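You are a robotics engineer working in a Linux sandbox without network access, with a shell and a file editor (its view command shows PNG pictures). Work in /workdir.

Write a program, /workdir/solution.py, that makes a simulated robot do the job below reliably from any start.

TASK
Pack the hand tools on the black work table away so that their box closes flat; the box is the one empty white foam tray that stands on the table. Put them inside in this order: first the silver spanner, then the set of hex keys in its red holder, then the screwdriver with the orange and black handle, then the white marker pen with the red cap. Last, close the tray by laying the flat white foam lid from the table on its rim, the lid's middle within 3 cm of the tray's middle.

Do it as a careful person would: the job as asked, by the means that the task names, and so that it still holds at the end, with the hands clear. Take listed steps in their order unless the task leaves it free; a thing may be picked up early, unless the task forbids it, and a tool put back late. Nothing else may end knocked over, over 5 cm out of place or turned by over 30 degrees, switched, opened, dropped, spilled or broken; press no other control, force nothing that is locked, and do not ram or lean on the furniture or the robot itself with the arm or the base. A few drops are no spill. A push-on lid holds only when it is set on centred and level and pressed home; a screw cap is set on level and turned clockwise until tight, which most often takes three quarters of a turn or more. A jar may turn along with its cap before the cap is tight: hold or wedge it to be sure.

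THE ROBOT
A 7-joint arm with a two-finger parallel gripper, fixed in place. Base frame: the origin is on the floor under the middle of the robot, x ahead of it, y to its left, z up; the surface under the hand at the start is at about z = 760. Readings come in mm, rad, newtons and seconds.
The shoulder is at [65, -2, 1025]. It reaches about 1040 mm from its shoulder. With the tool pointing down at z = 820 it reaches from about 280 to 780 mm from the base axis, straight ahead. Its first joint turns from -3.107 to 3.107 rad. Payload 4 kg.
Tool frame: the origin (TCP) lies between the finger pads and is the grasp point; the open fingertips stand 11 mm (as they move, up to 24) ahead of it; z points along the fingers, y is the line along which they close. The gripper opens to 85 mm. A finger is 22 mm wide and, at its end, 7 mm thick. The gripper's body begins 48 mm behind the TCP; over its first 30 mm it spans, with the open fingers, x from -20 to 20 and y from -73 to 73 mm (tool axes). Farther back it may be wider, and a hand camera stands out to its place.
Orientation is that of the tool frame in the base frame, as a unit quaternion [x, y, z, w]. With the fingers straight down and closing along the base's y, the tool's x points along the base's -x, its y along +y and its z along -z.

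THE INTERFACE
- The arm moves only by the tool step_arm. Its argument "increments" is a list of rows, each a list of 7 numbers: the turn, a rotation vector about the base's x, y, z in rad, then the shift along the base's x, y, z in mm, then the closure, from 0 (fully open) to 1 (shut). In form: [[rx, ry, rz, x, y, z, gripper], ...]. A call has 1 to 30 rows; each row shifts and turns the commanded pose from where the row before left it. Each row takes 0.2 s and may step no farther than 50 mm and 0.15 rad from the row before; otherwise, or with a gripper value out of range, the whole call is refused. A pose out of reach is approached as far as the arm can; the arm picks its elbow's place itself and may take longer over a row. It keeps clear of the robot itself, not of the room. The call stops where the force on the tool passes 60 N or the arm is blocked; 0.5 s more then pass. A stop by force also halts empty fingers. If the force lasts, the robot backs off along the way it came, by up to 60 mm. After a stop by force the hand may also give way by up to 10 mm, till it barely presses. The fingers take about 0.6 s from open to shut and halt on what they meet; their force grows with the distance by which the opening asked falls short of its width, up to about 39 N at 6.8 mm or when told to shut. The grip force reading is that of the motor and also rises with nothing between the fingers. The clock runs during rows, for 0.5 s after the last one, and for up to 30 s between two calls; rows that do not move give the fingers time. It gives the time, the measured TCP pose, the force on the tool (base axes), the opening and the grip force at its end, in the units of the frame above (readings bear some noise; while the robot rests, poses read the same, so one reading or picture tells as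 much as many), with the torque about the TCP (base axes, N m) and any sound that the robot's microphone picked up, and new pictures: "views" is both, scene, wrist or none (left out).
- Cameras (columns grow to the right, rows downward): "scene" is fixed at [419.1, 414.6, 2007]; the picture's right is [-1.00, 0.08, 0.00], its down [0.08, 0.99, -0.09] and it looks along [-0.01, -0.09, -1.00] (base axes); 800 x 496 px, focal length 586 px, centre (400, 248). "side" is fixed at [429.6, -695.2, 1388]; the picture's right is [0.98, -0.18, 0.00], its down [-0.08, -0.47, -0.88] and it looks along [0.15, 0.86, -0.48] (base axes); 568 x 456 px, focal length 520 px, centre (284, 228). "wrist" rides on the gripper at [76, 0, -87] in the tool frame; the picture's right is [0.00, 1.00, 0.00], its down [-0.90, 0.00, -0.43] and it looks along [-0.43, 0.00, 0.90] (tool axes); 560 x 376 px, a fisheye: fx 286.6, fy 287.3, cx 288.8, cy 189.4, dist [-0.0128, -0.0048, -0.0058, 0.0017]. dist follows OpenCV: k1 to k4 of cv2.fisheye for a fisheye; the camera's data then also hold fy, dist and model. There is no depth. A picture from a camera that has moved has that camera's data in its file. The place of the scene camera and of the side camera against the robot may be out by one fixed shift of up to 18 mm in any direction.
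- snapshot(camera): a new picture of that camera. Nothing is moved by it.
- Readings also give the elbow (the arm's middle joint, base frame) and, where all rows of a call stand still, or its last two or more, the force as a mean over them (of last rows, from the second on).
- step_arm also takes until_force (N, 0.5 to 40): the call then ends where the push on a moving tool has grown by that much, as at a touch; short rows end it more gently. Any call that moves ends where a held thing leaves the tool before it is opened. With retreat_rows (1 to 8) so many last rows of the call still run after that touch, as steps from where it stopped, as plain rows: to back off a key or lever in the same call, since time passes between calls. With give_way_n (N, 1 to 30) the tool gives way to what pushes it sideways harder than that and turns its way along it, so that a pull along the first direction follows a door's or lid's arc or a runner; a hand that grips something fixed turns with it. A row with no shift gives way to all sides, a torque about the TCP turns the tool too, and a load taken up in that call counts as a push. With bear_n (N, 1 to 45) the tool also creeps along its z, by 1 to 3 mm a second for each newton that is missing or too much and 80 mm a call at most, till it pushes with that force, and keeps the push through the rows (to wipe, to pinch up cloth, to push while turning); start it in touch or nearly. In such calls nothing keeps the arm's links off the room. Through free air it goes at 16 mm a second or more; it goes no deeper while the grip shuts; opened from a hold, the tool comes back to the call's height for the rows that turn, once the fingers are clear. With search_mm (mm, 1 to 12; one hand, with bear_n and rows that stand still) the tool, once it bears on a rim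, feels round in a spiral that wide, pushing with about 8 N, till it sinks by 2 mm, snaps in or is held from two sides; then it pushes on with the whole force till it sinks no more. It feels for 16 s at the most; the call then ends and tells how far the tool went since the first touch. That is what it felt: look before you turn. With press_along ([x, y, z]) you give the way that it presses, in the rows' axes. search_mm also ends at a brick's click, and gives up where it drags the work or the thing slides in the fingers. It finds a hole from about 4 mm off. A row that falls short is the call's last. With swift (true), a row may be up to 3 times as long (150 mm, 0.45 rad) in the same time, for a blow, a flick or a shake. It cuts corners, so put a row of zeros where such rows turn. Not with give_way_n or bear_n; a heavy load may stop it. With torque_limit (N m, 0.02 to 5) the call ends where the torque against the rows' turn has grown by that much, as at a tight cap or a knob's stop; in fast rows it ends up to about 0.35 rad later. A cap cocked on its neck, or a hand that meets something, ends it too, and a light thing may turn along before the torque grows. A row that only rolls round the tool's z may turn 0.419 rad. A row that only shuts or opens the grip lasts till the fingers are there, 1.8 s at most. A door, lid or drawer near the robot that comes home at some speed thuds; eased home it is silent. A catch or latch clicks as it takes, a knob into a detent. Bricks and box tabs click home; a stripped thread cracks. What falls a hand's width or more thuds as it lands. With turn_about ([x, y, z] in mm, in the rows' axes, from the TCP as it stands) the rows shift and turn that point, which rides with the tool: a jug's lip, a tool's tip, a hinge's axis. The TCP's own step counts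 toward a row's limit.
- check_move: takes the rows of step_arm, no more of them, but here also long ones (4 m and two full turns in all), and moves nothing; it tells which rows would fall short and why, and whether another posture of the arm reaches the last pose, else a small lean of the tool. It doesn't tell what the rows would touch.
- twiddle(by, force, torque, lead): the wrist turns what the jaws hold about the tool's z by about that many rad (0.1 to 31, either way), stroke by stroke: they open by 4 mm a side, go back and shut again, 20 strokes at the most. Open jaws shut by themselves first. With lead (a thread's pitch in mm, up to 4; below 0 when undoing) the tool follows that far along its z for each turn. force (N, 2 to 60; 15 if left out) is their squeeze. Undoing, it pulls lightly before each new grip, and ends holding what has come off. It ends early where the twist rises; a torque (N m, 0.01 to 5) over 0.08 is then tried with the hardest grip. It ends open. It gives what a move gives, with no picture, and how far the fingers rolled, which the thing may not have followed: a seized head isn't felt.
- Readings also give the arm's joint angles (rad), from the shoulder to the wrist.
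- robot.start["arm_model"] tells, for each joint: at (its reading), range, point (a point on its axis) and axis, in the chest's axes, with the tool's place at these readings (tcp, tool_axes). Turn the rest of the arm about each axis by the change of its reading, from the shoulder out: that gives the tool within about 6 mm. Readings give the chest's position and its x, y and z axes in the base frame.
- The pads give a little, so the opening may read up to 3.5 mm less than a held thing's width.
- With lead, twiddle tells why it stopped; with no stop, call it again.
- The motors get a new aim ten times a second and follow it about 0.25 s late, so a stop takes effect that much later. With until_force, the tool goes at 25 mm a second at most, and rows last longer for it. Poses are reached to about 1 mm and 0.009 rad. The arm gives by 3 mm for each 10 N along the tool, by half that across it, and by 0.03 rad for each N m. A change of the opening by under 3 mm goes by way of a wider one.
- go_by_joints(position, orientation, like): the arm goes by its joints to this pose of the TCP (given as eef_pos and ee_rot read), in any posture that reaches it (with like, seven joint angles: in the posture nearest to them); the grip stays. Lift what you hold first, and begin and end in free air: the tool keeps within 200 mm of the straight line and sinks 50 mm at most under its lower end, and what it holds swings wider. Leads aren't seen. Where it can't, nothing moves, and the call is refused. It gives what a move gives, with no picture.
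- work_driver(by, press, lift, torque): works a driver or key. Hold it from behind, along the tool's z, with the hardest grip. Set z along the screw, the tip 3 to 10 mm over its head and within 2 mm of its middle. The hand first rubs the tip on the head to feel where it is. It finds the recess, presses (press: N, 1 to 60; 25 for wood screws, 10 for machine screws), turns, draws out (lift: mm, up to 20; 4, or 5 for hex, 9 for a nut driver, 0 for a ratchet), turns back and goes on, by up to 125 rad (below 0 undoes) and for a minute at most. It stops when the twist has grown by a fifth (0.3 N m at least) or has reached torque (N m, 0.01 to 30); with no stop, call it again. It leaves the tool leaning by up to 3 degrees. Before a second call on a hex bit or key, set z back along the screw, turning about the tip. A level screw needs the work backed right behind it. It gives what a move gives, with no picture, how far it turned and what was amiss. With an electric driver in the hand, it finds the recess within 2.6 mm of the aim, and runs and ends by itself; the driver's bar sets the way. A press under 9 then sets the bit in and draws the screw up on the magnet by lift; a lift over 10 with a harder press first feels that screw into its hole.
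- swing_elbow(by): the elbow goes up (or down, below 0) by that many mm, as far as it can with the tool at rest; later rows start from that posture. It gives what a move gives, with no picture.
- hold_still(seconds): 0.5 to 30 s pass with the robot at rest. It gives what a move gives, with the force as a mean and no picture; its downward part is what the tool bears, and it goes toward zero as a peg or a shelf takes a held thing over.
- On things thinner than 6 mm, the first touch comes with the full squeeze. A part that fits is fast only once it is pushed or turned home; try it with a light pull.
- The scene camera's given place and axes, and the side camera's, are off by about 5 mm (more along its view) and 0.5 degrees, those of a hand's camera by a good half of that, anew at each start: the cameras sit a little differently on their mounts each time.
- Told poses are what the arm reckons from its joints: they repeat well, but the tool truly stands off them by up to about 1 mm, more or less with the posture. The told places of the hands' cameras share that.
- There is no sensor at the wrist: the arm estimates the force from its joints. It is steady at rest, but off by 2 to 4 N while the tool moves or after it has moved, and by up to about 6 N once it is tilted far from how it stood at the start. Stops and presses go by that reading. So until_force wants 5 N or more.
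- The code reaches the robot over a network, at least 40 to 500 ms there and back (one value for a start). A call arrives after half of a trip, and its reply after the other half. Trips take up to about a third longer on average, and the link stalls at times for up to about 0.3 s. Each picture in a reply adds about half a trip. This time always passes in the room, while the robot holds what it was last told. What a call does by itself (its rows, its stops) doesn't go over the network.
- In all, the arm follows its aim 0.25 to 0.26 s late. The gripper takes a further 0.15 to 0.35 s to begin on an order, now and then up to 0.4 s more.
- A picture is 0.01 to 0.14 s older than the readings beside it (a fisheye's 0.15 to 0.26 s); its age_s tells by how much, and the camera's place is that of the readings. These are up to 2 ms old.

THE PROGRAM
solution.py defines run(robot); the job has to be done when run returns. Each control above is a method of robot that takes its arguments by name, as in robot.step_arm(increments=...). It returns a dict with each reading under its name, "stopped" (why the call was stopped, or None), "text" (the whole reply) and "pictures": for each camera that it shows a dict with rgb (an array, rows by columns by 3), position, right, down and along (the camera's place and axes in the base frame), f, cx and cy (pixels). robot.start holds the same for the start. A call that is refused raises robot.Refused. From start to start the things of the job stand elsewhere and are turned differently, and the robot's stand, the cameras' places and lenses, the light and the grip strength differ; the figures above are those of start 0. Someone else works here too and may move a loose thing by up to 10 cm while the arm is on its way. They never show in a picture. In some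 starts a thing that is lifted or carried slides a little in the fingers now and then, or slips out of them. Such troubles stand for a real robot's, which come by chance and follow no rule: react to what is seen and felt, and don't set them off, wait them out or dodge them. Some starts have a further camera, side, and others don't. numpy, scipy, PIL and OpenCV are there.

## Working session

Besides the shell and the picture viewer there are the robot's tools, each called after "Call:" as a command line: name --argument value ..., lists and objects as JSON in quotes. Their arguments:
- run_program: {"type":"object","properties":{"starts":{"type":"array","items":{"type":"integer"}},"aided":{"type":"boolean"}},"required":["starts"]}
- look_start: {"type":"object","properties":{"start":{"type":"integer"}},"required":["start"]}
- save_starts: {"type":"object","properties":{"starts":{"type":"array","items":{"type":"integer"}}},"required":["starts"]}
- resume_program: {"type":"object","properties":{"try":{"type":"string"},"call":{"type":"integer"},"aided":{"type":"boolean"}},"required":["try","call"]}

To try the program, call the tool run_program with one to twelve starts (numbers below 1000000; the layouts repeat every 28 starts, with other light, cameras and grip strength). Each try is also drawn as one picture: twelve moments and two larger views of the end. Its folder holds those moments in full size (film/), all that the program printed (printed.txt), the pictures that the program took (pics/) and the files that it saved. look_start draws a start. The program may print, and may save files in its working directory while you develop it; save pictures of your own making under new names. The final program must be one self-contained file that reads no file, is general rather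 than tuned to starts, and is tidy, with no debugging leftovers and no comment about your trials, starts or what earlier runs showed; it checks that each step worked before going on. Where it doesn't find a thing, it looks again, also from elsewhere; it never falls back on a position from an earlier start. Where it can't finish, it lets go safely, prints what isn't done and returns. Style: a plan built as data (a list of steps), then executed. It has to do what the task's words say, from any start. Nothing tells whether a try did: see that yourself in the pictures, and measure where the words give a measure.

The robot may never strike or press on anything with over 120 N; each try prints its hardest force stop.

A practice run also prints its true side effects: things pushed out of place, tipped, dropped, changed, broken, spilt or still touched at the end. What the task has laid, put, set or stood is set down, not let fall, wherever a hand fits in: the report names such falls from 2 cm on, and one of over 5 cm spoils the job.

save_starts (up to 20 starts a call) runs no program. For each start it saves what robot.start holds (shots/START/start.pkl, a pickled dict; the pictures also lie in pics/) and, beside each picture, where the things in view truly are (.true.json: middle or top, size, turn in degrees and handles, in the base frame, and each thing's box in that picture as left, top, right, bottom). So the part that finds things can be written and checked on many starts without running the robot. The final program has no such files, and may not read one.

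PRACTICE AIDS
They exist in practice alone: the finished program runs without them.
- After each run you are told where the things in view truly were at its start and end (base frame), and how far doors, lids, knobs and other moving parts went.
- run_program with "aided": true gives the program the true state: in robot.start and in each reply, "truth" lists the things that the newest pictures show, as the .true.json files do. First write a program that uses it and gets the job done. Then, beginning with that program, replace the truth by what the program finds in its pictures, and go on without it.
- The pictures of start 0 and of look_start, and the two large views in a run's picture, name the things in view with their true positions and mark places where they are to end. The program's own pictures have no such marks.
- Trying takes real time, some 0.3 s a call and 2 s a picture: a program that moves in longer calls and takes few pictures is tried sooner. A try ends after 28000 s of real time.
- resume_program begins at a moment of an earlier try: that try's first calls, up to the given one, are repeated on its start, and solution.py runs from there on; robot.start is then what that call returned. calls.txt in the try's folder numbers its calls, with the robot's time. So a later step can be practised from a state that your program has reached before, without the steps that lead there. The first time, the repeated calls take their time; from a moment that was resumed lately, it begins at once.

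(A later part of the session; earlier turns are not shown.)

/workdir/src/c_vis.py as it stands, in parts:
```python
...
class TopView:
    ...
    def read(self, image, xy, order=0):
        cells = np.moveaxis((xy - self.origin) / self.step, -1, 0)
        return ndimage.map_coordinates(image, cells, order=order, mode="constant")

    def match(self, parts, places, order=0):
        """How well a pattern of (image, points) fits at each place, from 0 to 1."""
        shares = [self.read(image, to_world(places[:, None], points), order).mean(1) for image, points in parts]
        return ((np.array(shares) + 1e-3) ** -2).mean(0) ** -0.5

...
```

```bash
cd /workdir && cat src/c_vis.py src/f_lid.py
```

```text
# ---------------------------------------------------------------- seeing

class View:
    """One picture with its camera, and the robot's pose when it was taken."""

    def __init__(self, picture, reading, kinematics, load=None):
        self.camera, self.reading, self.kinematics, self.load = picture, reading, kinematics, load
        self.eye = np.array(picture["position"], float)
        self.on_hand = picture.get("model") == "fisheye"

    def project(self, points):
        cam = self.camera
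        x, y, z = ((points - self.eye) @ np.array(cam[axis]) for axis in ("right", "down", "along"))
        if self.on_hand:
            radius = np.hypot(x, y) + 1e-9
            angle = np.minimum(np.arctan2(radius, z), 1.6)
            scale = angle * np.polyval([*cam["dist"][::-1], 1.0], angle ** 2) / radius
        else:
            scale = 1 / np.maximum(z, 1.0)
        return np.stack([cam["cx"] + cam["f"] * scale * x, cam["cy"] + cam.get("fy", cam["f"]) * scale * y], -1)

    def sample(self, image, points):
        """The image's values where a two-dimensional array of base-frame points shows."""
        return cv2.remap(image, self.project(points).astype(np.float32), None, cv2.INTER_LINEAR)

    @cached_property
    def colour(self):
        """The picture with its colour cast taken out."""
        rgb = self.camera["rgb"].astype(np.float32) + 1
        pixels = rgb[::4, ::4].reshape(-1, 3)
        tints = np.log(pixels[(pixels.min(1) > 30) & (pixels.max(1) < 250)])
        tints -= tints.mean(1, keepdims=True)
        cast = np.zeros(3, np.float32)
        for width in (0.2, 0.12, 0.08):
            near = np.linalg.norm(tints - cast, axis=1) < width
            if near.any():
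                cast = np.median(tints[near], 0)
        return rgb / np.exp(cast)

    @cached_property
    def grey(self):
        return self.colour.mean(2)

    @cached_property
    def clear(self):
        """One where the picture shows the room, zero where the robot or the lens's rim hides it."""
        mask = np.ones(self.grey.shape, np.uint8)
        pos, rot = np.array(self.reading["eef_pos"]), Rotation.from_quat(self.reading["ee_rot"]).as_matrix()
        fingers, body = hand_boxes(self.reading["gripper_width"])
        pad = np.array([-1, 1]) * (2 if self.on_hand else 22)
        shapes = [lattice(*(np.reshape(box, (3, 2)) + pad)) @ rot.T + pos
                  for box in (fingers if self.on_hand else fingers + body)]
        if self.load is not None:
            shapes.append((self.load[:, None] + lattice(pad, pad, pad)).reshape(-1, 3) @ rot.T + pos)
        if self.on_hand:
            rows, columns = np.indices(mask.shape)
            mask[np.hypot(columns - mask.shape[1] / 2, rows - mask.shape[0] / 2) > 0.5 * mask.shape[1]] = 0
        else:
            joints = self.kinematics.forward(np.array([self.reading["joint angles"]]))[2][0]
            chain = [joints[0] - 150 * UP, *joints[[1, 3, 5, 6]]]
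            ball = lattice(*[[-1, -0.4, 0.4, 1]] * 3)
            ball *= 72 / np.linalg.norm(ball, axis=1, keepdims=True)
            shapes += [np.concatenate([a + ball, b + ball]) for a, b in zip(chain, chain[1:])]
        for shape in shapes:
            corners = np.clip(self.project(shape), -5000, 5000).astype(np.int32)
            cv2.fillConvexPoly(mask, cv2.convexHull(corners), 0)
        return mask.astype(np.float32)

    @cached_property
    def greyness(self):
        smooth = cv2.GaussianBlur(self.colour, (0, 0), 0.7)
        return smooth.min(2) / smooth.max(2)

    @cached_property
    def white(self):
        level = cv2.threshold(np.clip(self.colour.min(2), 0, 255).astype(np.uint8), 0, 255, cv2.THRESH_OTSU)[0]
        level = np.clip(level, 110, 135)
        return (ramp(self.grey, level - 20, level + 20) * ramp(self.greyness, 0.78, 0.86)).astype(np.float32)

    @cached_property
    def green(self):
        r, g, b = cv2.split(cv2.GaussianBlur(self.colour, (0, 0), 0.8))
        return (ramp(g / b, 1.12, 1.3) * ramp(g / r, 0.97, 1.04)).astype(np.float32)


class TopView:
    """A square of a view, redrawn as seen from above at one height, with its colour classes."""

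    def __init__(self, view, centre, half, z, step, on_foam=False):
        self.view, self.step, self.on_foam = view, step, on_foam
        self.origin = np.asarray(centre[:2]) - half
        line = np.arange(0, 2 * half, step)
        self.xy = lattice(line, line).reshape(len(line), len(line), 2) + self.origin
        self.points = at_height(self.xy, z)
        self.clear = self.draw(view.clear)

    def draw(self, image):
        return self.view.sample(image, self.points)

    @cached_property
    def classes(self):
        view = self.view
        r, g, b = cv2.split(self.draw(view.colour) + 1)
        grey = (r + g + b) / 3
        ground = cv2.medianBlur(np.clip(grey, 1, 255).astype(np.uint8), int(35 / self.step) * 2 + 1)
        warm = ramp((r - b) / r, 0.25, 0.45) * ramp(r - b, 15, 35)
        hue = (g - b) / np.maximum(r - b, 1)
        red = warm * ramp(hue, 0.24, 0.14)
        orange = warm * ramp(hue, 0.16, 0.26) * ramp(hue, 0.62, 0.52)
        if self.on_foam:
            stands_out = ramp(np.abs(np.log(grey / ground)), 0.06, 0.16)
        else:
            stands_out = ramp(grey / np.minimum(ground, 115), 1.15, 1.5)
        pale = stands_out * ramp(self.draw(view.greyness), 0.6, 0.75) * (1 - self.draw(view.green))
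        white = self.draw(view.white)
        bare = 1 - pale if self.on_foam else (1 - pale) * (1 - white)
        found = {"red": red, "not red": 1 - red, "red-framed": self.framed(red > 0.4), "orange": orange,
                 "not orange": 1 - orange, "pale": pale, "ground": bare, "white": white,
                 "black": (1 - white) * (1 - warm), "maybe red": 0.6 + 0.4 * red}
        return {name: self.unless_hidden(image, 0.8 if name.startswith(("not", "ground")) else 0.4)
                for name, image in found.items()}

    def unless_hidden(self, image, doubt):
        return image * self.clear + doubt * (1 - self.clear)

    def framed(self, mask):
        """The hulls of groups of patches that lie close together."""
        size = int(14 / self.step) * 2 + 1
        groups, _ = ndimage.label(cv2.dilate(mask.astype(np.uint8), cv2.getStructuringElement(cv2.MORPH_ELLIPSE, (size, size))))
        hulls = np.zeros(mask.shape, np.float32)
        for rows, columns in ndimage.value_indices(groups * mask, ignore_value=0).values():
            cv2.fillConvexPoly(hulls, cv2.convexHull(np.column_stack([columns, rows]).astype(np.int32)), 1.0)
        return hulls

    def read(self, image, xy, order=0):
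        cells = np.moveaxis((xy - self.origin) / self.step, -1, 0)
        return ndimage.map_coordinates(image, cells, order=order, mode="constant")

    def match(self, parts, places, order=0):
        """How well a pattern of (image, points) fits at each place, from 0 to 1."""
        shares = [self.read(image, to_world(places[:, None], points), order).mean(1) for image, points in parts]
        return ((np.array(shares) + 1e-3) ** -2).mean(0) ** -0.5

    def best_match(self, parts, places):
        """The best place for a pattern, polished, and its fit; weak places are weeded out part by part."""
        for image, points in parts:
            few = points[::max(1, len(points) // 7)]
            places = places[self.read(image, to_world(places[:, None], few)).mean(1) > 0.08]
        if not len(places):
            return None, 0.0
        rough = self.match([(image, points[::3]) for image, points in parts], places)
        reverse = np.abs(wrap(places[:, 2] - places[rough.argmax(), 2])) > np.pi / 2
        leaders = places[[rough.argmax(), (rough * reverse).argmax()]]
        smooth = [(cv2.GaussianBlur(image, (0, 0), 1.2), points) for image, points in parts]
        for leader, size in product(leaders, (2, 2, 1, 1, 1, 0.5, 0.5, 0.25)):
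            near = leader + size * lattice(*[[0, -1, 1]] * 3) * [self.step, self.step, 0.02]
            leader[:] = near[np.argmax(self.match(smooth, near, 1))]
        fits = self.match(parts, leaders, 1)
        return leaders[fits.argmax()], fits.max()


def find_tool(top, tool, allowed):
    """The place of a tool in a top view, among the points that `allowed` admits, and its fit."""
    parts = [(top.classes[colour],
              np.concatenate([lattice(spread(x0, x1, 4), spread(y0, y1, 2.5)) for x0, x1, y0, y1 in patches]))
             for colour, patches in tool.looks]
    image, points = parts[0]
    skip = max(1, round(3 / top.step))
    seeds = top.xy[::skip, ::skip][cv2.blur(image * top.clear, (3, 3))[::skip, ::skip] > 0.3]
    seeds = seeds[allowed(seeds)]
    yaws = np.radians(np.arange(0, 360, 4))
    middles = seeds[:, None] - spin(points.mean(0), yaws)
    return top.best_match(parts, at_height(middles, yaws).reshape(-1, 3))


def find_foam(view, z, centre, half, avoid=None):
    """The rough place of a foam outline at height z, and its fit."""
    top = TopView(view, centre, half + 250, z, 6.0)
    white = top.draw(view.white)
    within, around = top.unless_hidden(white, 0.45), top.unless_hidden(1 - white, 0.45)
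    points, normals = foam_outline(18)
    parts = [(within, points - 9 * normals), (around, points + 12 * normals),
             (within, lattice(spread(-170, 170, 40), spread(-110, 110, 40)))]
    seeds = top.xy[::2, ::2][cv2.blur(white * top.clear, (35, 35))[::2, ::2] > 0.4]
    seeds = seeds[np.linalg.norm(seeds - centre[:2], axis=1) < half]
    if avoid is not None:
        seeds = seeds[np.linalg.norm(seeds - avoid[:2], axis=1) > 230]
    yaws = np.radians(np.arange(0, 180, 5))
    return top.best_match(parts, np.column_stack([np.repeat(seeds, len(yaws), 0), np.tile(yaws, len(seeds))]))


def relief(view, place, z):
    """How uneven the shading inside a foam outline is: low on the flat lid, high in the open tray."""
    xs, ys = spread(-180, 180, 5), spread(-118, 118, 5)
    points = at_height(to_world(place, lattice(xs, ys)), z).reshape(len(xs), len(ys), 3)
    grey = cv2.GaussianBlur(np.log(view.sample(view.grey, points) + 1), (0, 0), 1)
    seen = cv2.erode(view.sample(view.clear, points), np.ones((9, 9))) > 0.99
    slope = np.hypot(*np.gradient(grey))
    return float(np.percentile(slope[seen], 80)) if seen.any() else 0.0


def trace_outline(view, place, top_z, foot_z, reach):
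    """Where white gives way to dark near a foam outline: points, their heights and normals."""
    points, normals = foam_outline(8)
    points, normals = to_world(place, points), spin(normals, place[2])
    side_shows = ((view.eye[:2] - points) * normals).sum(1) > 0
    heights = np.where(side_shows, foot_z, top_z)
    offsets = np.arange(-reach - 6, reach + 6, 0.5)
    lines = at_height(points[:, None] + normals[:, None] * offsets[:, None], heights[:, None])
    grey, white = view.sample(view.colour.min(2), lines), view.sample(view.white, lines)
    fall = -ndimage.gaussian_filter1d(grey, 3, axis=1, order=1)[:, 12:-12] * (1.05 - white[:, 24:])
    index = fall.argmax(1)
    rows = np.arange(len(points))
    clear = ndimage.minimum_filter1d(view.sample(view.clear, lines), 21, axis=1) > 0.99
    found = clear[rows, index + 12] & (grey[rows, index] > 1.3 * grey[rows, index + 24])
    in_sight = clear[:, len(offsets) // 2]
    return (points + normals * offsets[index + 12, None])[found], side_shows[found], in_sight.sum()


def fit_foam(view, place, top_z, foot_z):
    """A foam outline's exact place, and the share of its visible length that bears this out.

    The height is fitted along with the place, as the cameras' distances are not exactly known.
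    """
    guess = fitted = np.append(place, 0.0)
    for reach, slack in ((24, 4.0), (12, 2.0), (7, 1.0)):
        lift = fitted[3]
        points, side_shows, in_sight = trace_outline(view, fitted[:3], top_z + lift, foot_z + lift, reach)
        if len(points) < 25:
            return place, 0.0
        weight = np.where(side_shows, 0.3, 1.0)
        slant = (view.eye[:2] - points) / (view.eye[2] - top_z)

        def misses(trial):
            local = to_local(trial[:3], points + slant * (trial[3] - lift))
            return np.append(weight * outside(local, FOAM_HALF, FOAM_CORNER), [0.02, 0.02, 0.02, 0.1] * (trial - guess))

        bounds = np.array([np.inf, np.inf, np.inf, 12 if view.on_hand else 35])
        fitted = optimize.least_squares(misses, fitted, loss="cauchy", f_scale=slack, x_scale=[1, 1, 0.01, 1],
                                        bounds=(-bounds, bounds)).x
    return fitted[:3], float((np.abs(misses(fitted)[:-4]) < 3).sum() / max(in_sight, 50))


def fit_stack(view, lid, tray):
    """The places of the lid and the tray beneath it, and how far the white shape strays from their outline."""
    z = TABLE_Z + TRAY_RIM + LID_THICK
    top = TopView(view, tray, 480, z, 2.0)
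    seen, white = ndimage.binary_erosion(top.clear > 0.99, iterations=3), top.draw(view.white)
    depths = (spread(TABLE_Z + TRAY_LEDGE, TABLE_Z, 33) - z)[:, None, None]
    guess = np.concatenate([lid, tray, [0.0]])

    def distances(trial, xy):
        """From what has to be white, and from what may be: the tray's sides and hollow can lie in shade."""
        slant = (view.eye[:2] - xy) / (view.eye[2] - z)
        to_lid, to_tray = off_foam(trial[:3], xy + slant * trial[6]), off_foam(trial[3:6], xy + slant * (depths + trial[6]))
        return np.minimum(to_lid, np.abs(to_tray[0] + 9) - 9), np.minimum(to_lid, to_tray.min(0))

    def fit(start, chosen, blur):
        xy, found = top.xy[chosen], cv2.GaussianBlur(white, (0, 0), blur / 4)[chosen]

        def misses(trial):
            least, most = (ramp(distance, blur, -blur) for distance in distances(trial, xy))
            return np.append(found - np.clip(found, least, most), [0.1, 0.1, 10, 8, 8, 1200, 8] * (trial - guess) / blur ** 2)

        return optimize.least_squares(misses, start, x_scale=[1, 1, 0.01, 1, 1, 0.01, 1], ftol=1e-4, max_nfev=40)

    sparse = seen & (np.indices(seen.shape) % 6 == 0).all(0)
    shifts = lattice([0, -70, 70], [0, -70, 70], [0])
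    best = min((fit(guess + [*shift, *shift, 0], sparse, 16.0) for shift in shifts), key=lambda result: result.cost)
    least, most = distances(best.x, top.xy.reshape(-1, 2))
    band = seen & ((least > -20) & (most < 20)).reshape(seen.shape)
    best = fit(best.x, band, 3.0)
    print("  lift", best.x[6])  #DEV
    return best.x[:3], best.x[3:6], 40 * float((np.abs(best.fun[:-7]) > 0.6).mean())


def has_moved(before, after, place, z):
    """Whether a foam outline looks different in two pictures of a fixed camera."""
    first, second = (TopView(view, place, 320, z, 4.0) for view in (before, after))
    band = np.abs(outside(to_local(place, first.xy), FOAM_HALF, FOAM_CORNER) - 20) < 60
    change = np.abs(first.draw(before.white) - second.draw(after.white)) * first.clear * second.clear * band
    return ndimage.binary_opening(change > 0.75, np.ones((2, 2))).sum() * first.step ** 2 > 1200


def floor_border(view):
    """Points where the dark table hides the green floor, as seen from above the table."""
    top = TopView(view, view.eye, 600, TABLE_Z, 2.0)
    green = cv2.GaussianBlur(top.draw(view.green), (0, 0), 1.0)
    usable = cv2.erode(top.clear * (1 - top.draw(view.white)), np.ones((9, 9))) > 0.3
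    floor = (green > 0.5).astype(np.uint8)
    border = (floor > cv2.erode(floor, cv2.getStructuringElement(cv2.MORPH_CROSS, (3, 3)))) & usable
    points, to_floor = top.xy[border], np.stack(np.gradient(green), -1)[border]
    to_floor /= np.linalg.norm(to_floor, axis=1, keepdims=True) + 1e-9
    return points[(((points - view.eye[:2]) * to_floor).sum(1) > 10) & ((points * to_floor).sum(1) < -150)]


def find_edge(points):
    """The table's near edge: a place on it whose x runs along it and whose y points across the table."""
    bearings = np.radians(np.arange(-120, 120, 0.5))
    bins = np.arange(150, 650, 4.0)
    votes = np.array([np.histogram(points @ heading(bearing), bins)[0] for bearing in bearings], float)
    row, column = np.unravel_index(ndimage.uniform_filter1d(votes, 3, axis=1).argmax(), votes.shape)
    edge = at_height(heading(bearings[row]) * (bins[column] + 2), bearings[row] - np.pi / 2)
    along, across = to_local(edge, points).T
    chosen = np.abs(across) < 9
    if chosen.sum() < 100 or np.ptp(along[chosen]) < 400:
        return None
    slope, offset = np.polyfit(along[chosen], across[chosen], 1)
    return np.append(to_world(edge, np.array([0, offset])), edge[2] + np.arctan(slope))


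# ---------------------------------------------------------------- planning for the lid

LID_ON_TABLE_Z = TABLE_Z + LID_THICK / 2
LID_ON_RIM_Z = LID_ON_TABLE_Z + TRAY_RIM
LID_OPENING = 58.0
LID_RELEASE = 44.0
LID_GYRATION = 160.0


@dataclass
class LidMoves:
    """Ways to bring the lid onto the tray, one to a row of each array."""
    choices: np.ndarray     # what the rest was worked out from
    source: np.ndarray      # the lid's place when it is taken
    target: np.ndarray      # and when it is laid, off centre to leave the lower finger room
    grip: np.ndarray        # the TCP and the fingers' direction, as a place in the lid's frame
    side: np.ndarray        # the outward direction of the gripped side, in the lid's frame
    upright: np.ndarray     # 1 with the tool's y up, -1 with it down
    height: np.ndarray      # of the way over
    bulge: np.ndarray       # how far that way swings out from the base
    cost: np.ndarray
    joints: np.ndarray      # the posture at the first pose

    def __getitem__(self, chosen):
        return LidMoves(*(values[chosen] for values in vars(self).values()))

    def pose(self, lid, z, back=0.0):
        """The hand's pose with the lid at a place and height, drawn back from the gripped side."""
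        xy = to_world(lid, self.grip[..., :2] + back * heading(self.side))
        along = at_height(heading(lid[..., 2] + self.grip[..., 2]), 0.0)
        across = np.multiply.outer(self.upright, UP)
        return at_height(xy, z), np.stack([np.cross(across, along), across, along], -1)

    def way_in(self):
        return [self.pose(self.source, z, 65) for z in spread(TRAVEL_Z + 50, LID_ON_TABLE_Z, 55)]

    def way_over(self, model):
        """Straight up with the lid, then round the base till it is above the tray, in several legs."""
        ends = []
        for lid in (self.source, self.target):
            bearing, radius = model.polar(lid)
            ends.append(np.array([bearing, radius, wrap(lid[..., 2] + self.grip[..., 2] - bearing)]))
        path = [self.pose(self.source, z) for z in np.linspace(LID_ON_TABLE_Z, self.height, 5)[1:]]
        for share in np.linspace(0, 1, 17)[1:]:
            bearing, radius, slant = ends[0] + share * (ends[1] - ends[0])
            middle = model.shoulder[:2] + (radius + self.bulge * np.sin(np.pi * share))[..., None] * heading(bearing)
            path.append(self.pose(at_height(middle, bearing + slant - self.grip[..., 2]), self.height))
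        return path[:-9], path[-9:-6], path[-6:-3], path[-3:]

    def way_out(self):
        return [self.pose(self.target, z, 48) for z in spread(LID_ON_RIM_Z, TRAVEL_Z + 70, 45)]

    def whole_way(self, model):
        """All the poses in turn, with None where the elbow, which sinks on the way, is raised."""
        over = [pose for leg in self.way_over(model) for pose in (None, *leg)][1:]
        return [*self.way_in(), self.pose(self.source, LID_ON_TABLE_Z), *over,
                self.pose(self.target, LID_ON_RIM_Z), *self.way_out()]


def room_for_arm(model, bench, pos, rot, joints):
    """How far the level hand and the arm stay from the table, its fixtures, the tray and the base."""
    def off_table(points):
        depth, z = bench.depth(points[..., :2]), points[..., 2] - TABLE_Z
        return np.minimum(np.maximum(-depth, z - 30), np.maximum(WORK_DEPTH - depth, z - TRAY_LEDGE))

    hand = pos[:, None] + hand_points(LID_RELEASE, 200) @ rot.swapaxes(1, 2)
    elbow, wrist = model.forward(joints)[2][:, [3, 5]].swapaxes(0, 1)
    links = np.concatenate([np.linspace(elbow, wrist, 5), [wrist + 100 * rot[..., 2]]]).swapaxes(0, 1)
    off_base = model.polar(links)[1] - np.where(links[..., 2] < TABLE_Z + 60, 215, 110)
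    by_links = np.min([off_table(links), bench.gap_to_tray(links), off_base], 0).min(1) - 55
    return np.min([off_table(hand).min(1), bench.gap_to_tray(hand).min(1) + 2, by_links], 0)


def lid_moves(model, bench, choices, slide_cost):
    """Work out and rate the moves for rows of ten free choices, each from -1 to 1."""
    slid, sideways, around, slant, upright, half_turn, height, bulge, swivel, bend = choices.T
    rim, normals = (values[((around + 1) / 2 * len(values)).astype(int)] for values in foam_outline(2))
    side, slant = np.arctan2(normals[:, 1], normals[:, 0]), slant * np.pi / 4
    bite = np.minimum(14, 33 * np.cos(slant) - 19.5 * np.abs(np.sin(slant)) - 4)    # keeps the knuckles off the lid
    grip = at_height(rim - bite[:, None] * normals, side + np.pi + slant)
    upright = np.copysign(1.0, np.where(np.abs(slant) > 0.35, -slant, upright))     # and the camera

    tips = to_world(grip[:, None], lattice([fingertip(LID_THICK)], [-11, 11]))
    overhang = -bench.depth(to_world(bench.lid, tips)).max(1)
    slid = (overhang < 11) | (slid > 0)
    slide = slid[:, None] * np.column_stack([450 * sideways * np.abs(sideways), overhang - 28])
    source = bench.lid + at_height(spin(slide, bench.edge[2]), 0.0)
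    yaw = bench.tray[2] + np.pi * (half_turn > 0)
    off_centre = 9 + bite + fingertip(LID_THICK) * np.cos(slant) + 11 * np.abs(np.sin(slant))
    target = at_height(bench.tray[:2] + off_centre[:, None] * heading(yaw + side), yaw)

    ahead, aside = to_local(grip, np.zeros(2)).T
    pad = to_world(grip[:, None], lattice(spread(-14, 23, 6), spread(-11, 11, 6)))
    pad_share = ramp(outside(pad, FOAM_HALF, FOAM_CORNER), 0, -6).mean(1)
    to_tray = off_foam(bench.tray, to_world(np.linspace(bench.lid, source, 5)[:, :, None], foam_outline(30)[0])).min(2)
    first_radius, last_radius = model.polar(source)[1], model.polar(target)[1]
    height, bulge = 58 + 28 * height, 90 * (bulge + 1)
    cost = ((ahead / 220) ** 2 + (aside / 110) ** 2 + shortfall(pad_share, 1.0, 0.55) + 0.5 * swivel ** 2
            + slid * slide_cost + (slide[:, 0] / 220) ** 2 + shortfall(bench.depth(source[:, :2]), 60, 40)
            + shortfall(to_tray.min(0) - np.minimum(to_tray[0], 20), 0, -5) + shortfall(-first_radius, -720, -850)
            + (height / 100) ** 2 + (bulge / 200) ** 2 + shortfall(-(first_radius + last_radius) / 2 - bulge, -780, -860))
    moves = LidMoves(choices, source, target, grip, side, upright, LID_ON_RIM_Z + height, bulge, cost, None)
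    moves.joints = model.posture(*moves.way_in()[0], 1.4 * swivel, np.copysign(1.0, bend))[0]

    joints, worst = moves.joints, np.full((4, len(choices)), np.inf)
    for pose in moves.whole_way(model):
        before = joints
        if pose is not None:
            pos, rot = pose
            joints, miss = model.solve(joints, pos, rot)
        else:
            joints, miss = model.posture(pos, rot, 0.0, np.copysign(1.0, joints[:, 5]))
        jolt = np.abs(joints - before).max(1) / (1 if pose else 2.5) + miss / 10
        worst = np.minimum(worst, [model.margin(joints), FULL_STRETCH - model.stretch(pos, rot), -jolt,
                                   room_for_arm(model, bench, pos, rot, joints)])
    margin, spare, calm, room = worst
    moves.cost += 3 * shortfall(margin, 0.35, 0.05) + shortfall(spare, 50, 5) + shortfall(calm, -0.3, -0.7) + shortfall(room, 11, 6)
    return moves


def plan_lid_moves(model, bench, chance, slide_cost, former=None):
    """The best way found to bring the lid over; `former` is the plan that it has been slid for."""
    choices = chance.uniform(-1, 1, (5000, 10))
    if former is not None:
        choices[:30] = [-1, 0, *former.choices[2:]]
    for scatter in (0.45, 0.3, 0.2, 0.1):
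        leaders = choices[np.argsort(lid_moves(model, bench, choices, slide_cost).cost)[:60]]
        variants = np.repeat(leaders, 20, 0) + chance.normal(0, scatter, (20 * len(leaders), 10)) * ([1, 1, 0.15] + [1] * 7)
        choices = np.concatenate([leaders, np.clip(variants, -1, 0.999)])
    moves = lid_moves(model, bench, choices, slide_cost)
    if moves.cost.min() >= FORBIDDEN:
        raise Setback("the arm has no way to bring the lid over")
    return moves[moves.cost.argmin()]


def plan_push(model, bench):
    """A push with the fingertips on a side of the lid that juts out over the tray: from, to and the tool's axes."""
    lid, tray = bench.lid, bench.tray
    askew = wrap(lid[2] - tray[2], np.pi)
    pushes = []
    for quarter, lean in product(range(4), np.radians(np.arange(0, 46, 5))):
        side = at_height(tray[:2], tray[2] + quarter * np.pi / 2)
        depth, half = np.roll(FOAM_HALF, quarter)
        out, aside = to_local(side, lid[:2])
        lever = np.clip(-askew * LID_GYRATION ** 2 / max(out, 1.0), 80 - half, half - 80)   # off centre, it turns the lid
        jut = out + depth * (1 / np.cos(askew) - 1) - lever * np.tan(askew)
        flush, outward = to_world(side, [depth, aside + lever]), at_height(heading(side[2]), 0.0)

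        bearing = model.polar(flush)[0]
        rot = turn(UP, bearing) @ turn((0, -1, 0), lean) @ downward(wrap(side[2] - bearing, np.pi))
        rot = turn(UP, wrap(side[2] + np.pi / 2 - np.arctan2(rot[1, 1], rot[0, 1]), np.pi)) @ rot
        opening = min(FULL_OPEN, 13 / (abs(rot[2, 1]) + 1e-6))     # so that both tips are at the lid's height
        hand = hand_points(opening, 6) @ rot.T
        z = TABLE_Z + TRAY_RIM + 3 - hand[:, 2].min()
        lead = -(hand[z + hand[:, 2] < TABLE_Z + TRAY_RIM + LID_THICK] @ outward).min()
        end = at_height(flush, z) + lead * outward
        begin = end + (jut + 15 + 50 * abs(askew)) * outward
        if jut > 4 and model.stretch(np.array([begin, end]) + 40 * UP, rot).max() < FULL_STRETCH - 8:
            pushes.append((jut - 10 * lean, begin, end, rot, opening))
    if not pushes:
        raise Setback("the side of the lid that juts out is beyond reach")
    return max(pushes, key=lambda push: push[0])[1:]
```

```bash
cd /workdir && cat src/i_close.py src/j_run.py src/z_dev.py lg.py vl.py
```

```text
# ---------------------------------------------------------------- closing the tray

LID_SQUEEZE = 4.5   # the foam is pinched by this much only
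PRESS_DEPTH = 3.5


class Closer:
    """Brings the lid from the table onto the tray."""

    def __init__(self, arm, bench, scout):
        self.arm, self.bench, self.scout = arm, bench, scout
        self.chance = np.random.default_rng(0)
        self.trail = []         # the poses that the held lid has passed
        self.way_clear = []     # the poses that take the level hand into the open

    def slide(self, shift, press):
        """Slide the lid on the table under a light press of the open fingertips."""
        arm, model, lid = self.arm, self.arm.model, self.bench.lid
        touch = at_height(lid[:2], TABLE_Z + LID_THICK + fingertip(FULL_OPEN))
        shift = at_height(shift, 0.0)
        rots = downward(model.polar(touch + shift / 2)[0], np.radians(np.arange(0, 50, 4)))
        above = at_height(lid[:2], TRAVEL_Z)
        rot = rots[np.argmax(np.maximum(model.stretch(above, rots), model.stretch(above + shift, rots)) < 700)]
        arm.opening = FULL_OPEN
        arm.travel(above, rot, [(touch, rot), (touch + shift / 2, rot), (touch + shift, rot)])
        arm.move(touch + 22 * UP, rot, 25)
        self.scout.check_lid_unmoved(LID_ON_TABLE_Z)
        if not arm.feel(touch - 18 * UP, rot, force=6.0, step=2.0):
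            raise Setback("the lid is not under the fingers")
        count = int(np.linalg.norm(shift) / 9) + 4
        arm.send([[0, 0, 0, 0, 0, -press], [0] * 6])
        arm.send([[0, 0, 0, *shift / count]] * count)
        self.bench.lid = at_height(arm.pos[:2], lid[2])
        arm.send([[0, 0, 0, 0, 0, 15]] * 2)

    def bring_to_edge(self):
        """Slide the lid until it juts out over the table's edge where it can be taken."""
        bench, moves = self.bench, None
        for slides in range(6):
            self.scout.locate_lid()
            moves = plan_lid_moves(self.arm.model, bench, self.chance, 1.0 + slides, moves)
            print("LIDPLAN", moves.cost, to_local(bench.edge, moves.source[:2]), moves.grip, moves.height, moves.bulge, moves.joints)  #DEV
            goal = moves.source[:2]
            if np.allclose(goal, bench.lid[:2]):
                return moves
            if bench.depth(bench.lid[:2]) > 200:    # the last stretch to the edge follows a fresh look
                goal = goal + spin([0, 150 - bench.depth(goal)], bench.edge[2])
            self.slide(goal - bench.lid[:2], PRESS_DEPTH + 0.8 * slides)
        raise Setback("the lid does not slide to the table's edge")

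    def check_hold(self):
        if self.arm.width < LID_THICK - LID_SQUEEZE + 1.8:
            if len(self.trail) > 1:
                self.way_clear = []
            self.arm.load, self.trail = None, []
            raise Setback("the lid is not between the fingers")

    def take(self, moves):
        arm = self.arm
        first, *rest = moves.way_in()
        arm.repose(*first, moves.joints)
        arm.opening, self.way_clear = LID_OPENING, [first]
        for leg in (rest[:-2], rest[-2:]):
            arm.follow(leg, 25)
            self.scout.check_lid_unmoved(LID_ON_TABLE_Z)
        self.way_clear = moves.way_in()[::-1]
        pos, rot = moves.pose(moves.source, LID_ON_TABLE_Z)
        if arm.feel(pos, rot, force=9.0, step=5.0):
            raise Setback("the fingers met something on the way to the lid")
        arm.grip(LID_THICK - LID_SQUEEZE)
        corners = lattice(*np.outer([*FOAM_HALF, LID_THICK / 2], [-1, 1]))
        arm.load = (at_height(to_world(moves.source, corners[:, :2]), pos[2] + corners[:, 2]) - pos) @ rot
        self.trail = [(pos, rot)]
        self.check_hold()

    def cover(self):
        arm, scout = self.arm, self.scout
        if scout.tray_has_moved():
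            scout.locate_tray()
        moves = self.bring_to_edge()
        self.take(moves)
        for index, leg in enumerate(moves.way_over(arm.model)):
            if index:
                arm.raise_elbow()
            arm.follow(leg, 25)
            self.trail += leg
            self.check_hold()
        if scout.tray_has_moved():
            raise Setback("the tray is no longer where it was")
        arm.feel(*moves.pose(moves.target, LID_ON_RIM_Z - 1), step=4.0)
        self.check_hold()
        if arm.pos[2] > LID_ON_RIM_Z + 8:
            raise Setback("the lid met something above the rim")
        self.bench.lid, self.trail, self.way_clear = moves.target, [], moves.way_out()
        self.let_go()

    def let_go(self):
        """Take a held lid back the way it came and lay it down; then draw the hand clear."""
        arm = self.arm
        if self.trail:
            while len(self.trail) > 1:
                arm.follow(self.trail[:0:-1][:3], 25)
                del self.trail[max(1, len(self.trail) - 3):]
            arm.feel(*self.trail.pop())
        if self.way_clear:
            arm.grip(max(arm.opening, LID_RELEASE))
            arm.load = None
            (first, *rest), self.way_clear = self.way_clear, []
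            arm.move(*first, 10)
            arm.follow(rest or [first])

    def centre(self):
        arm = self.arm
        begin, end, rot, arm.opening = plan_push(arm.model, self.bench)
        arm.travel(begin + 40 * UP, rot, [(begin, rot), (end, rot)])
        self.scout.check_lid_unmoved(LID_ON_RIM_Z)
        if not arm.feel(begin, rot, step=5.0):
            arm.feel(end, rot)
            shift = arm.pos - begin
            self.bench.lid = self.bench.lid + at_height(shift[:2] * (1 - 15 / np.linalg.norm(end - begin)), 0.0)
            arm.move(arm.pos - 8 * shift / np.linalg.norm(shift))
        arm.rise(begin[2] + 40)

    def is_centred(self):
        bench = self.bench
        return (self.scout.locate_stack() and np.linalg.norm(bench.lid[:2] - bench.tray[:2]) < 10
                and abs(wrap(bench.lid[2] - bench.tray[2], np.pi)) < 0.06)


# ---------------------------------------------------------------- the plan

@dataclass(frozen=True)
class Step:
    goal: str
    act: Callable
    check: Callable = lambda: True
    tries: int = 3


def run(robot):
    arm, bench = Arm(robot), Bench()
    scout = Scout(arm, bench)
    packer, closer = Packer(arm, bench, scout), Closer(arm, bench, scout)
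    plan = [Step("find the tray", scout.locate_tray), Step("find the lid", scout.locate_lid),
            Step("find the table's edge", scout.locate_edge),
            *(Step(f"put the {tool.name} into the tray", partial(packer.pack, tool), partial(packer.is_packed, tool), 4)
              for tool in TOOLS),
            Step("lay the lid on the tray", closer.cover, scout.locate_stack, 4),
            Step("centre the lid", closer.centre, closer.is_centred, 5)]
    for step in plan:
        print("STEP", step.goal)
        for _ in range(step.tries):
            try:
                packer.let_go()
                closer.let_go()
                step.act()
                if step.check():
                    break
            except (Setback, robot.Refused) as setback:
                print("SETBACK", setback)
        else:
            return


# ---- development wrapper
import sys, json
class Spy:
    def __init__(s,robot):
        s.r=robot;s.start=robot.start;s.Refused=robot.Refused;s.n=0;s.T={};s.see(robot.start)
    def see(s,r):
        for t in r.get('truth') or []:
            c=t.get('centre',t.get('top'));n=t['name'];st=(*c,t.get('yaw',0),t.get('tilt',0))
            if n in('tray near','white tray'):continue
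            if n not in s.T or np.abs(np.subtract(st,s.T[n])).max()>1.5:
                s.T[n]=st;print('      TRUE',n[:12],[int(x) for x in st])
    def __getattr__(s,name):
        def f(**k):
            s.n+=1
            try: r=getattr(s.r,name)(**k)
            except s.Refused as e:
                print('  ',s.n,name,'REFUSED',e);raise
            if name=='snapshot': print('  ',s.n,'snap',k['camera'])
            elif name=='check_move': print('  ',s.n,'check',r['text'][:200])
            else:
                ex=[l[:130] for l in r['text'].split('\n') if l.split(':')[0] not in('time','eef_pos','ee_rot','wrist_force','torque','gripper_width','grip_force','joint angles','elbow','chest position','chest axes') and not l.startswith(('joints allow','stopped','mean','force, mean','wrist_force'))]
                print('  ',s.n,name[:4],len(k.get('increments',[])),'uf' if 'until_force' in k else '',r['time'],r['eef_pos'],'F',[round(x) for x in r['wrist_force']],'w',r['gripper_width'],round(r['grip_force']),'q',' '.join('%.1f'%x for x in r['joint angles']),(r['stopped'] or '')[:70],*ex)
            s.see(r);return r
        return f
_view=Arm.view
def _v(self,camera):
    v=_view(self,camera);import pickle
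    p=dict(v.camera);p['rgb']=cv2.imencode('.jpg',p['rgb'],[cv2.IMWRITE_JPEG_QUALITY,98,cv2.IMWRITE_JPEG_SAMPLING_FACTOR,0x111111])[1]
    with open('views.pkl','ab') as f: pickle.dump((self.robot.n,camera,p,{k:x for k,x in self.reading.items() if k not in('pictures','truth')},dict(self.robot.T)),f)
    return v
Arm.view=_v
_run=run
def run(robot):
    out=sys.stdout;sys.stdout=open('log.txt','w',buffering=1);np.set_printoptions(precision=2,suppress=True)
    try:_run(Spy(robot))
    finally:sys.stdout=out
_kin=Kinematics.__init__
def _k(self,start):
    if 'arm_model' not in start: start=KSTART
    _kin(self,start)
Kinematics.__init__=_k
KSTART= {'arm_model': {'at': [1.09397, 0.29199, -0.04276, 1.4481, 0.01257, 1.3994, 2.00486], 'range': [[-3.05433, 3.05433], [-2.19911, 2.19911], [-3.05433, 3.05433], [0.03491, 2.53073], [-3.05433, 3.05433], [-2.04204, 2.04204], [-3.05433, 3.05433]], 'point': [[60.0, 0.0, -128.4], [64.8, -2.5, 0.0], [98.2, 48.4, 201.5], [120.2, 104.9, 403.0], [200.8, 294.0, 368.0], [244.5, 388.9, 350.2], [244.6, 389.3, 182.8]], 'axis': [[0.0, 0.0, 1.0], [-0.8885, 0.4589, 0.0], [-0.1321, -0.2558, -0.9577], [-0.9064, 0.4222, 0.0123], [-0.4143, -0.8945, 0.1683], [-0.9074, 0.4203, 0.0], [-0.001, -0.002, 1.0]], 'slides': [False, False, False, False, False, False, False], 'tcp': [244.7, 389.6, 40.7], 'tool_axes': [[-1.0, -0.0003, -0.001], [-0.0003, 1.0, 0.002], [0.001, 0.002, -1.0]]}, 'chest position': [0.1, 0.0, 1024.7]}
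# compact log: lg.py run [from-pattern] [max lines]
import sys,re,glob
for d in sorted(glob.glob('runs/'+sys.argv[1])):
    L=open(d+'/log.txt').read().split('\n');i=next((i for i,l in enumerate(L) if re.search(sys.argv[2],l)),len(L)) if len(sys.argv)>2 else 0
    n=int(sys.argv[3]) if len(sys.argv)>3 else 999;b=int(sys.argv[4]) if len(sys.argv)>4 else 0
    print('==',d)
    L=[l for l in L[max(i-b,0):] if not re.search(r'snap|TRUE (spray|spong|wiping|memory|emerg|right|left|feed|dark)',l)]
    for l in L[:n]:
        l=re.sub(r' q( -?\d\.\d){7}','',l) if len(sys.argv)<6 else l
        if re.match(r'\s+\d+ ',l): l=re.sub(r'(\d\d\d)\.\d',r'\1',l)
        print(re.sub(r'\s+',' ',l).replace(',','').strip()[:200])
# montage of the wrist views that precede log lines matching a pattern
import sys,re,glob;from vw import views;from mont import *
ims=[]
for d in sorted(glob.glob('runs/'+sys.argv[1])):
    V={n:(c,p) for n,c,p,r,T in views(d)};n=None;done=set()
    for l in open(d+'/log.txt'):
        m=re.match(r'\s+(\d+) snap',l)
        if m:n=int(m[1])
        if re.search(sys.argv[2],l) and n not in done:
            done.add(n);c,p=V[n];ims.append(lab(p['rgb'] if c=='wrist' else cv2.resize(p['rgb'],(560,347),interpolation=cv2.INTER_AREA),d.split('start')[1]+':'+str(n)))
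ims=ims[:20]
save('v/a.png',mont(ims,min(len(ims),3) if len(ims)<7 else 4,.85 if len(ims)<7 else .65))
```

```bash
cd /workdir && for s in 1 2 7 15; do python3 lg.py 014_start$s "PLAN spanner" 34; done
```

```text
== runs/014_start1
PLAN spanner 3.0 [180. 20. 0. -20.] 46.0 [490.5 675.3 3.96]
24 step 3 36.3 [280 466 935] F [-1 2 -1] w 46.1 0
25 step 4 37.7 [279 466 853] F [-1 1 -1] w 46.1 0
26 step 1 38.4 [278 466 853] F [0 1 -2] w 46.1 0
hover [304.68 494.24 4. ] 0.8869463
28 step 2 39.6 [291 478 810] F [0 1 -1] w 46.4 0
29 step 8 uf 41.8 [296 486 790] F [0 0 -1] w 46.1 0
30 step 3 43.6 [297 486 790] F [0 1 0] w 13.1 40
TRUE spanner [302 491 764 -130 1]
31 step 3 44.7 [288 476 822] F [-1 2 -3] w 13.1 39
TRUE spanner [294 481 796 -130 1]
32 step 3 45.9 [289 476 935] F [0 2 -3] w 13.1 40
TRUE spanner [294 482 909 -130 1]
33 step 9 48.4 [488 658 934] F [0 1 0] w 13.1 40
TRUE spanner [487 669 910 -133 20]
TRUE nozzle spong [401 953 776 0 0]
TRUE load button [485 1030 839 0 0]
35 step 25 uf 51.7 [488 658 883] F [1 2 -2] w 0.0 31 stopped in row 13: the held thing left the tool; the commanded pose is heard: thud
TRUE spanner [478 678 785 -141 179]
SETBACK the spanner is not between the fingers
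37 step 2 52.8 [487 658 935] F [1 2 -1] w 0.0 30
38 step 9 55.2 [283 452 944] F [0 3 -2] w 85.1 0
39 step 1 55.9 [283 453 944] F [0 3 -1] w 85.1 0
see spanner [130.55 464.12 4.07] 0.55
see hex key set [163.55 499.37 3.87] 0.81
see marker pen [167.96 461.75 1.15] 0.55
42 step 13 64.3 [55.0 783 939] F [0 2 -1] w 85.1 0
TRUE lid [282 1047 923 -65 0]
TRUE ink bottle [282 1047 844 -65 0]
43 step 1 65.9 [53.9 783 938] F [0 2 -1] w 85.1 0
see spanner [139.1 799.57 2.15] 0.51
45 step 11 69.3 [119 471 1074] F [1 2 -2] w 85.1 0
46 step 1 70.0 [120 471 1074] F [1 2 -2] w 85.1 0
48 step 11 73.2 [352 247 945] F [1 4 -1] w 85.1 0
== runs/014_start2
PLAN spanner 3.0 [ 0. 20. 0. -20.] 46.0 [603.18 578.04 7.09]
24 step 13 43.6 [65.9 509 935] F [0 0 0] w 46.3 0
25 step 4 45.2 [66.7 510 853] F [0 -1 0] w 46.0 0
26 step 1 46.2 [66.4 510 853] F [0 -1 0] w 46.0 0
hover [ 95.03 513.28 0.17] 0.9179924
28 step 2 48.2 [81.2 510 811] F [-1 0 0] w 46.0 0
TRUE spanner [56 572 764 11 1]
29 step 9 uf 50.7 [89.9 512 787] F [0 0 0] w 46.0 0
TRUE spanner [54 574 764 11 1]
30 step 3 52.7 [89.6 512 787] F [0 0 0] w 0.0 20
SETBACK the spanner is not between the fingers
32 step 4 55.0 [89.3 512 935] F [-1 1 -1] w 0.0 20
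33 step 13 58.4 [91.5 469 944] F [0 -1 1] w 85.3 0
34 step 1 59.4 [91.7 469 944] F [0 -1 1] w 85.3 0
see spanner [ 54.03 576.53 0.19] 0.94
see hex key set [326.28 521.03 1.68] 0.84
PLAN spanner 3.0 [ 0. 20. 0. -20.] 46.0 [603.18 578.04 7.09]
36 step 13 65.7 [24.2 570 935] F [0 0 0] w 46.3 0
37 step 4 67.3 [25.5 571 853] F [-1 0 0] w 46.3 0
38 step 1 68.3 [26.0 571 853] F [0 0 0] w 46.3 0
hover [ 55.16 575.03 0.19] 0.9158449
40 step 2 70.0 [41.6 572 811] F [0 0 0] w 46.3 0
41 step 9 uf 72.6 [49.6 573 788] F [0 0 0] w 46.3 0
42 step 3 74.6 [49.5 573 788] F [1 0 0] w 13.3 37
43 step 3 76.0 [38.2 570 821] F [0 0 -1] w 13.3 37
TRUE spanner [43 572 797 10 1]
44 step 3 77.4 [37.9 570 935] F [0 1 -2] w 13.3 37
TRUE spanner [43 571 911 11 1]
45 step 17 81.6 [590 580 935] F [0 0 0] w 13.3 37
TRUE spanner [599 577 912 46 19]
47 step 25 uf 87.9 [590 580 812] F [0 1 -1] w 13.3 37
TRUE spanner [600 577 790 46 20]
48 step 3 89.7 [590 580 812] F [0 1 0] w 28.3 0
TRUE spanner [600 577 785 45 1]
== runs/014_start7
PLAN spanner 3.0 [180. 10. 0. 20.] 46.0 [595.62 534.75 4.07]
24 step 6 35.4 [109 570 934] F [-1 2 0] w 46.4 0
25 step 4 36.8 [109 569 856] F [0 2 0] w 46.4 0
26 step 1 37.5 [109 569 856] F [0 2 0] w 46.4 0
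hover [101.92 584.89 5.14] 0.8818825
28 step 2 38.9 [107 574 811] F [-1 2 0] w 46.1 0
29 step 8 uf 41.1 [104 578 787] F [0 2 0] w 46.1 0
30 step 3 42.9 [104 578 788] F [0 1 0] w 13.6 39
31 step 3 44.0 [107 572 822] F [-1 1 -2] w 13.6 39
TRUE spanner [106 578 798 -66 1]
32 step 3 45.4 [107 573 935] F [0 2 -1] w 0.0 31
TRUE spanner [113 578 764 -22 1]
SETBACK the spanner is not between the fingers
34 step 6 47.4 [98.6 542 943] F [0 3 -2] w 84.7 0
35 step 1 48.2 [98.6 542 944] F [0 3 -1] w 84.7 0
see spanner [111.17 581.39 5.89] 0.9
see hex key set [133.3 423.89 5.43] 0.9
see screwdriver [ 77.97 347.86 3.35] 0.47
see marker pen [185.17 399.46 2.42] 0.53
PLAN spanner 3.0 [180. 10. 0. 20.] 46.0 [595.62 534.75 4.07]
37 step 13 54.5 [129 574 934] F [1 2 0] w 46.1 0
38 step 4 56.7 [130 574 856] F [0 2 0] w 46.1 0
39 step 1 58.2 [128 574 856] F [0 2 0] w 46.1 0
hover [109.3 577.26 5.89] 0.86679256
41 step 2 59.4 [120 572 811] F [-1 2 0] w 46.1 0
42 step 8 uf 61.6 [115 575 788] F [-1 2 0] w 46.1 0
43 step 3 63.2 [115 575 788] F [-1 2 0] w 13.6 39
44 step 3 64.4 [121 572 822] F [0 2 -1] w 13.6 39
TRUE spanner [119 575 798 -22 1]
45 step 3 65.5 [120 572 935] F [0 2 -1] w 13.6 39
TRUE spanner [118 575 911 -22 1]
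46 step 20 67.3 [218 594 935] F [1 1 0] w 0.0 31 stopped in row 6: the held thing left the tool; the commanded pose is heard: thud
TRUE spanner [198 585 764 -37 1]
TRUE nozzle spong [365 988 776 0 0]
== runs/014_start15
PLAN spanner 3.0 [180. 20. 0. -20.] 46.0 [598.77 627.94 3.86]
24 step 11 47.9 [187 422 935] F [1 1 1] w 46.0 0
25 step 4 49.7 [187 421 853] F [0 1 0] w 46.0 0
26 step 1 50.8 [187 421 854] F [0 2 -1] w 46.0 0
hover [161.83 445.32 5.64] 0.8140562
28 step 2 52.9 [177 434 810] F [-1 1 2] w 46.0 0
29 step 8 uf 55.4 [171 437 787] F [0 0 1] w 46.0 0
30 step 3 57.6 [171 437 788] F [2 1 1] w 14.0 23
31 step 3 59.1 [181 430 821] F [0 1 -1] w 14.0 23
TRUE spanner [168 442 797 -36 1]
32 step 3 60.8 [180 430 934] F [0 -1 1] w 0.0 18
TRUE spanner [172 437 764 -33 1]
SETBACK the spanner is not between the fingers
34 step 11 64.6 [149 400 944] F [1 2 1] w 85.2 0
35 step 1 65.8 [149 400 944] F [2 2 1] w 85.2 0
see spanner [174.08 432.44 5.7 ] 0.84
see hex key set [282.46 440.32 2.74] 0.98
see screwdriver [351.77 269.39 4.16] 0.65
PLAN spanner -17.0 [180. 40. 0. 0.] 46.0 [644.67 575.09 3.86]
37 step 15 72.7 [213 406 935] F [0 2 -1] w 46.4 0
38 step 4 74.4 [213 406 840] F [0 2 1] w 46.4 0
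39 step 1 75.5 [213 406 841] F [0 2 0] w 46.4 0
hover [175.96 435.07 5.7 ] 0.8940329
41 step 2 77.7 [191 425 805] F [1 3 0] w 46.4 0
42 step 8 uf 80.2 [177 434 787] F [0 1 2] w 46.4 0
43 step 3 82.4 [177 434 787] F [1 1 1] w 13.7 23
44 step 3 83.9 [196 421 814] F [1 2 0] w 13.7 23
TRUE spanner [193 425 791 -33 1]
45 step 4 85.6 [195 421 935] F [1 1 -1] w 13.7 23
TRUE spanner [192 425 911 -33 1]
46 step 17 88.2 [353 521 934] F [1 1 0] w 0.0 19 stopped in row 9: the held thing left the tool; the commanded pose is
TRUE spanner [351 526 764 -74 179]
SETBACK a move was cut short (stopped in row 9: the held thing left the tool; the commanded pose is now the measured one)
47 step 8 90.8 [175 431 934] F [2 1 0] w 0.0 18
```

```bash
cd /workdir && cat > sl.py <<'E'
# held-thing offsets from logs
import sys,re,glob,numpy as np
for d in sorted(glob.glob('runs/'+sys.argv[1])):
    try:L=open(d+'/log.txt').read().split('\n')
    except: continue
    print('==',d);cur=None;out=[];pos=None;w=None
    for l in L:
        m=re.match(r'PLAN (\w+).*?\[(.*?)\]',l)
        if m:
            if out:print(' '.join(out))
            cur=m[1][:3];out=[cur,re.sub(r'\s+',' ',m[2])+'|']
        m=re.match(r'\s+(\d+) (step|go_b) .*?([\d.]+) \[(.*?)\] F.*w ([\d.]+) (\d+)',l)
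        if m: pos=np.array(eval(m[4]));w=float(m[5]);g=int(m[6]);t=m[3]
        m=re.match(r'\s+TRUE (\w+).*\[(.*)\]',l)
        if m and cur and m[1][:3]==cur and g>5:
            p=np.array(eval(m[2]));out.append('LOST@%s'%t if w<3 else '%.0f/%.1f'%(np.linalg.norm(p[:3]+.5-pos),w))
    print(' '.join(out))
E
python3 sl.py '014_*'; python3 sl.py '013_*'
```

```text
== runs/014_start1
spa 180. 20. 0. -20.| 27/13.1 27/13.1 27/13.1 27/13.1 LOST@51.7
== runs/014_start10
spa 180. 10. 0. -20.| 25/14.0 25/14.0 25/14.0 25/14.0 27/14.0 25/14.0
hex  0. 40. -10. 0.| 21/38.4 20/36.0 21/36.0 21/36.0
== runs/014_start15
spa 180. 20. 0. -20.| 30/14.0 LOST@60.8
spa 180. 40. 0. 0.| 24/13.7 24/13.7 LOST@88.2
spa  0. 20. 0. 20.| 24/13.7 24/13.7 24/13.7 24/13.7
hex  0. 40. 0. 10.| LOST@165.9
hex  0. 40. 0. 10.| 16/36.0 16/36.0 16/36.0 16/36.0
scr  0. 0. 0. -30.|
scr  0. 0. -10. -30.|
mar 180. 30. 0. -20.| 25/16.8 25/16.8 24/16.8 27/16.8 26/16.8
== runs/014_start2
spa  0. 20. 0. -20.|
spa  0. 20. 0. -20.| 24/13.3 25/13.3 25/13.3 25/13.3
hex  0. 20. 0. 20.| 13/35.9 14/35.9 13/35.9 13/35.9
scr  0. 10. 0. -30.|
mar 180. 30. 0. 0.| 20/16.9 20/16.9 20/16.9 20/16.9
== runs/014_start4
spa  0. 10. 0. -10.| 23/13.7 23/13.7 24/13.7 24/13.7 24/13.7
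hex 180. 10. -10. 20.| 18/37.8 19/35.9 19/35.9 18/35.9 19/35.9
scr  0. 0. -10. -30.|
mar  0. 20. -10. 0.| 24/16.8 24/16.8 24/16.8 24/16.8 24/16.8
== runs/014_start5
spa  0. 20. 0. 20.| 24/13.6 24/13.6 24/13.6 24/13.6
hex  0. 40. 0. 0.| 13/36.0 14/36.0 18/36.0 17/36.0
scr 180. 30. 0. 30.|
mar  0. 10. 0. -10.| 18/16.8 19/16.8 18/16.8 18/16.8 18/16.8 18/16.8 18/16.8
== runs/014_start7
spa 180. 10. 0. 20.| 25/13.6 LOST@45.4
spa 180. 10. 0. 20.| 24/13.6 24/13.6 LOST@67.3
spa 180. 10. 0. 20.| 25/13.6 25/13.6 25/13.6 24/13.6
hex 180. 40. 0. 0.| 13/36.0 14/36.0 12/36.0 13/36.0 13/36.0 13/36.0 12/36.0
scr 180. 40. 0. -30.|
mar  0. 10. 0. 0.| 17/16.8 17/16.8 17/16.8 17/16.8 18/16.8
== runs/014_start8
spa  0. 20. 0. 20.| 25/13.2 25/13.2 25/13.2 26/13.2
hex  0. 20. 0. 0.| 14/36.0 14/36.0 14/36.0 14/36.0
scr  0. 0. 0. -30.|
mar  0. 10. 0. -10.| 18/16.8 18/16.8 18/16.8 18/16.8 18/16.8
== runs/013_start3
```

```bash
cd /workdir && python3 vl.py '014_*' 'on foam spanner'; grep -h "on foam" runs/014_*/log.txt | awk '{print $3,$NF}' | tr '\n' ' '; cat vw.py mont.py; ls runs/014_start15; nproc
```

```text
spanner 0.75 spanner 0.75 spanner 0.75 spanner 0.82 spanner 0.9 hex 1.0 screwdriver 0.85 marker 0.87 spanner 0.84 hex 0.98 screwdriver 0.88 marker 0.94 spanner 0.89 hex 0.97 screwdriver 0.94 marker 0.92 spanner 0.88 hex 1.0 screwdriver 0.88 marker 0.84 spanner 0.82 hex 1.0 screwdriver 0.88 marker 0.87 spanner 0.78 hex 0.98 screwdriver 0.91 marker 0.93 import pickle,cv2,numpy as np
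def views(d):
    out=[]
    try:f=open(d+'/views.pkl','rb')
    except: return out
    while True:
        try:n,c,p,r,T=pickle.load(f)
        except EOFError:return out
        p['rgb']=cv2.imdecode(p['rgb'],1);out.append((n,c,p,r,T))
if __name__=='__main__':
    import sys;from mont import *
    ims=[]
    for a in sys.argv[1:]:
        d,_,ns=a.partition(':')
        for n,c,p,r,T in views('runs/'+d):
            if (ns=='' and c=='wrist') or str(n) in ns.split(','): ims.append(lab(p['rgb'] if c=='wrist' else cv2.resize(p['rgb'],(560,347),interpolation=cv2.INTER_AREA),n))
    save('v/a.png',mont(ims,3 if len(ims)<10 else 4,1 if len(ims)<10 else .75))
import pickle,cv2,numpy as np,sys
def mont(ims,cols,scale=1):
    ims=[cv2.resize(i,None,fx=scale,fy=scale,interpolation=cv2.INTER_AREA if scale<1 else cv2.INTER_CUBIC) for i in ims]
    h=max(i.shape[0] for i in ims);w=max(i.shape[1] for i in ims)
    rows=(len(ims)+cols-1)//cols
    M=np.zeros((rows*h,cols*w,3),np.uint8)
    for k,i in enumerate(ims):
        if i.ndim==2:i=np.dstack([i]*3)
        M[k//cols*h:k//cols*h+i.shape[0],k%cols*w:k%cols*w+i.shape[1]]=i
    return M
def save(n,M): cv2.imwrite(n,M[...,::-1])
def lab(im,t):
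    im=np.ascontiguousarray(im).copy();cv2.putText(im,str(t),(5,25),0,0.9,(255,255,0),2);return im
if __name__=='__main__':
  for j in range(3):
    ims=[lab(pickle.load(open(f'shots/{s}/start.pkl','rb'))['pictures']['scene']['rgb'],s) for s in range(j*12,j*12+12)]
    save(f'v/sc{j}.png',mont(ims,3,0.75))
calls.txt
film
film.png
log.txt
pics
printed.txt
solution.py
views.pkl
2
```

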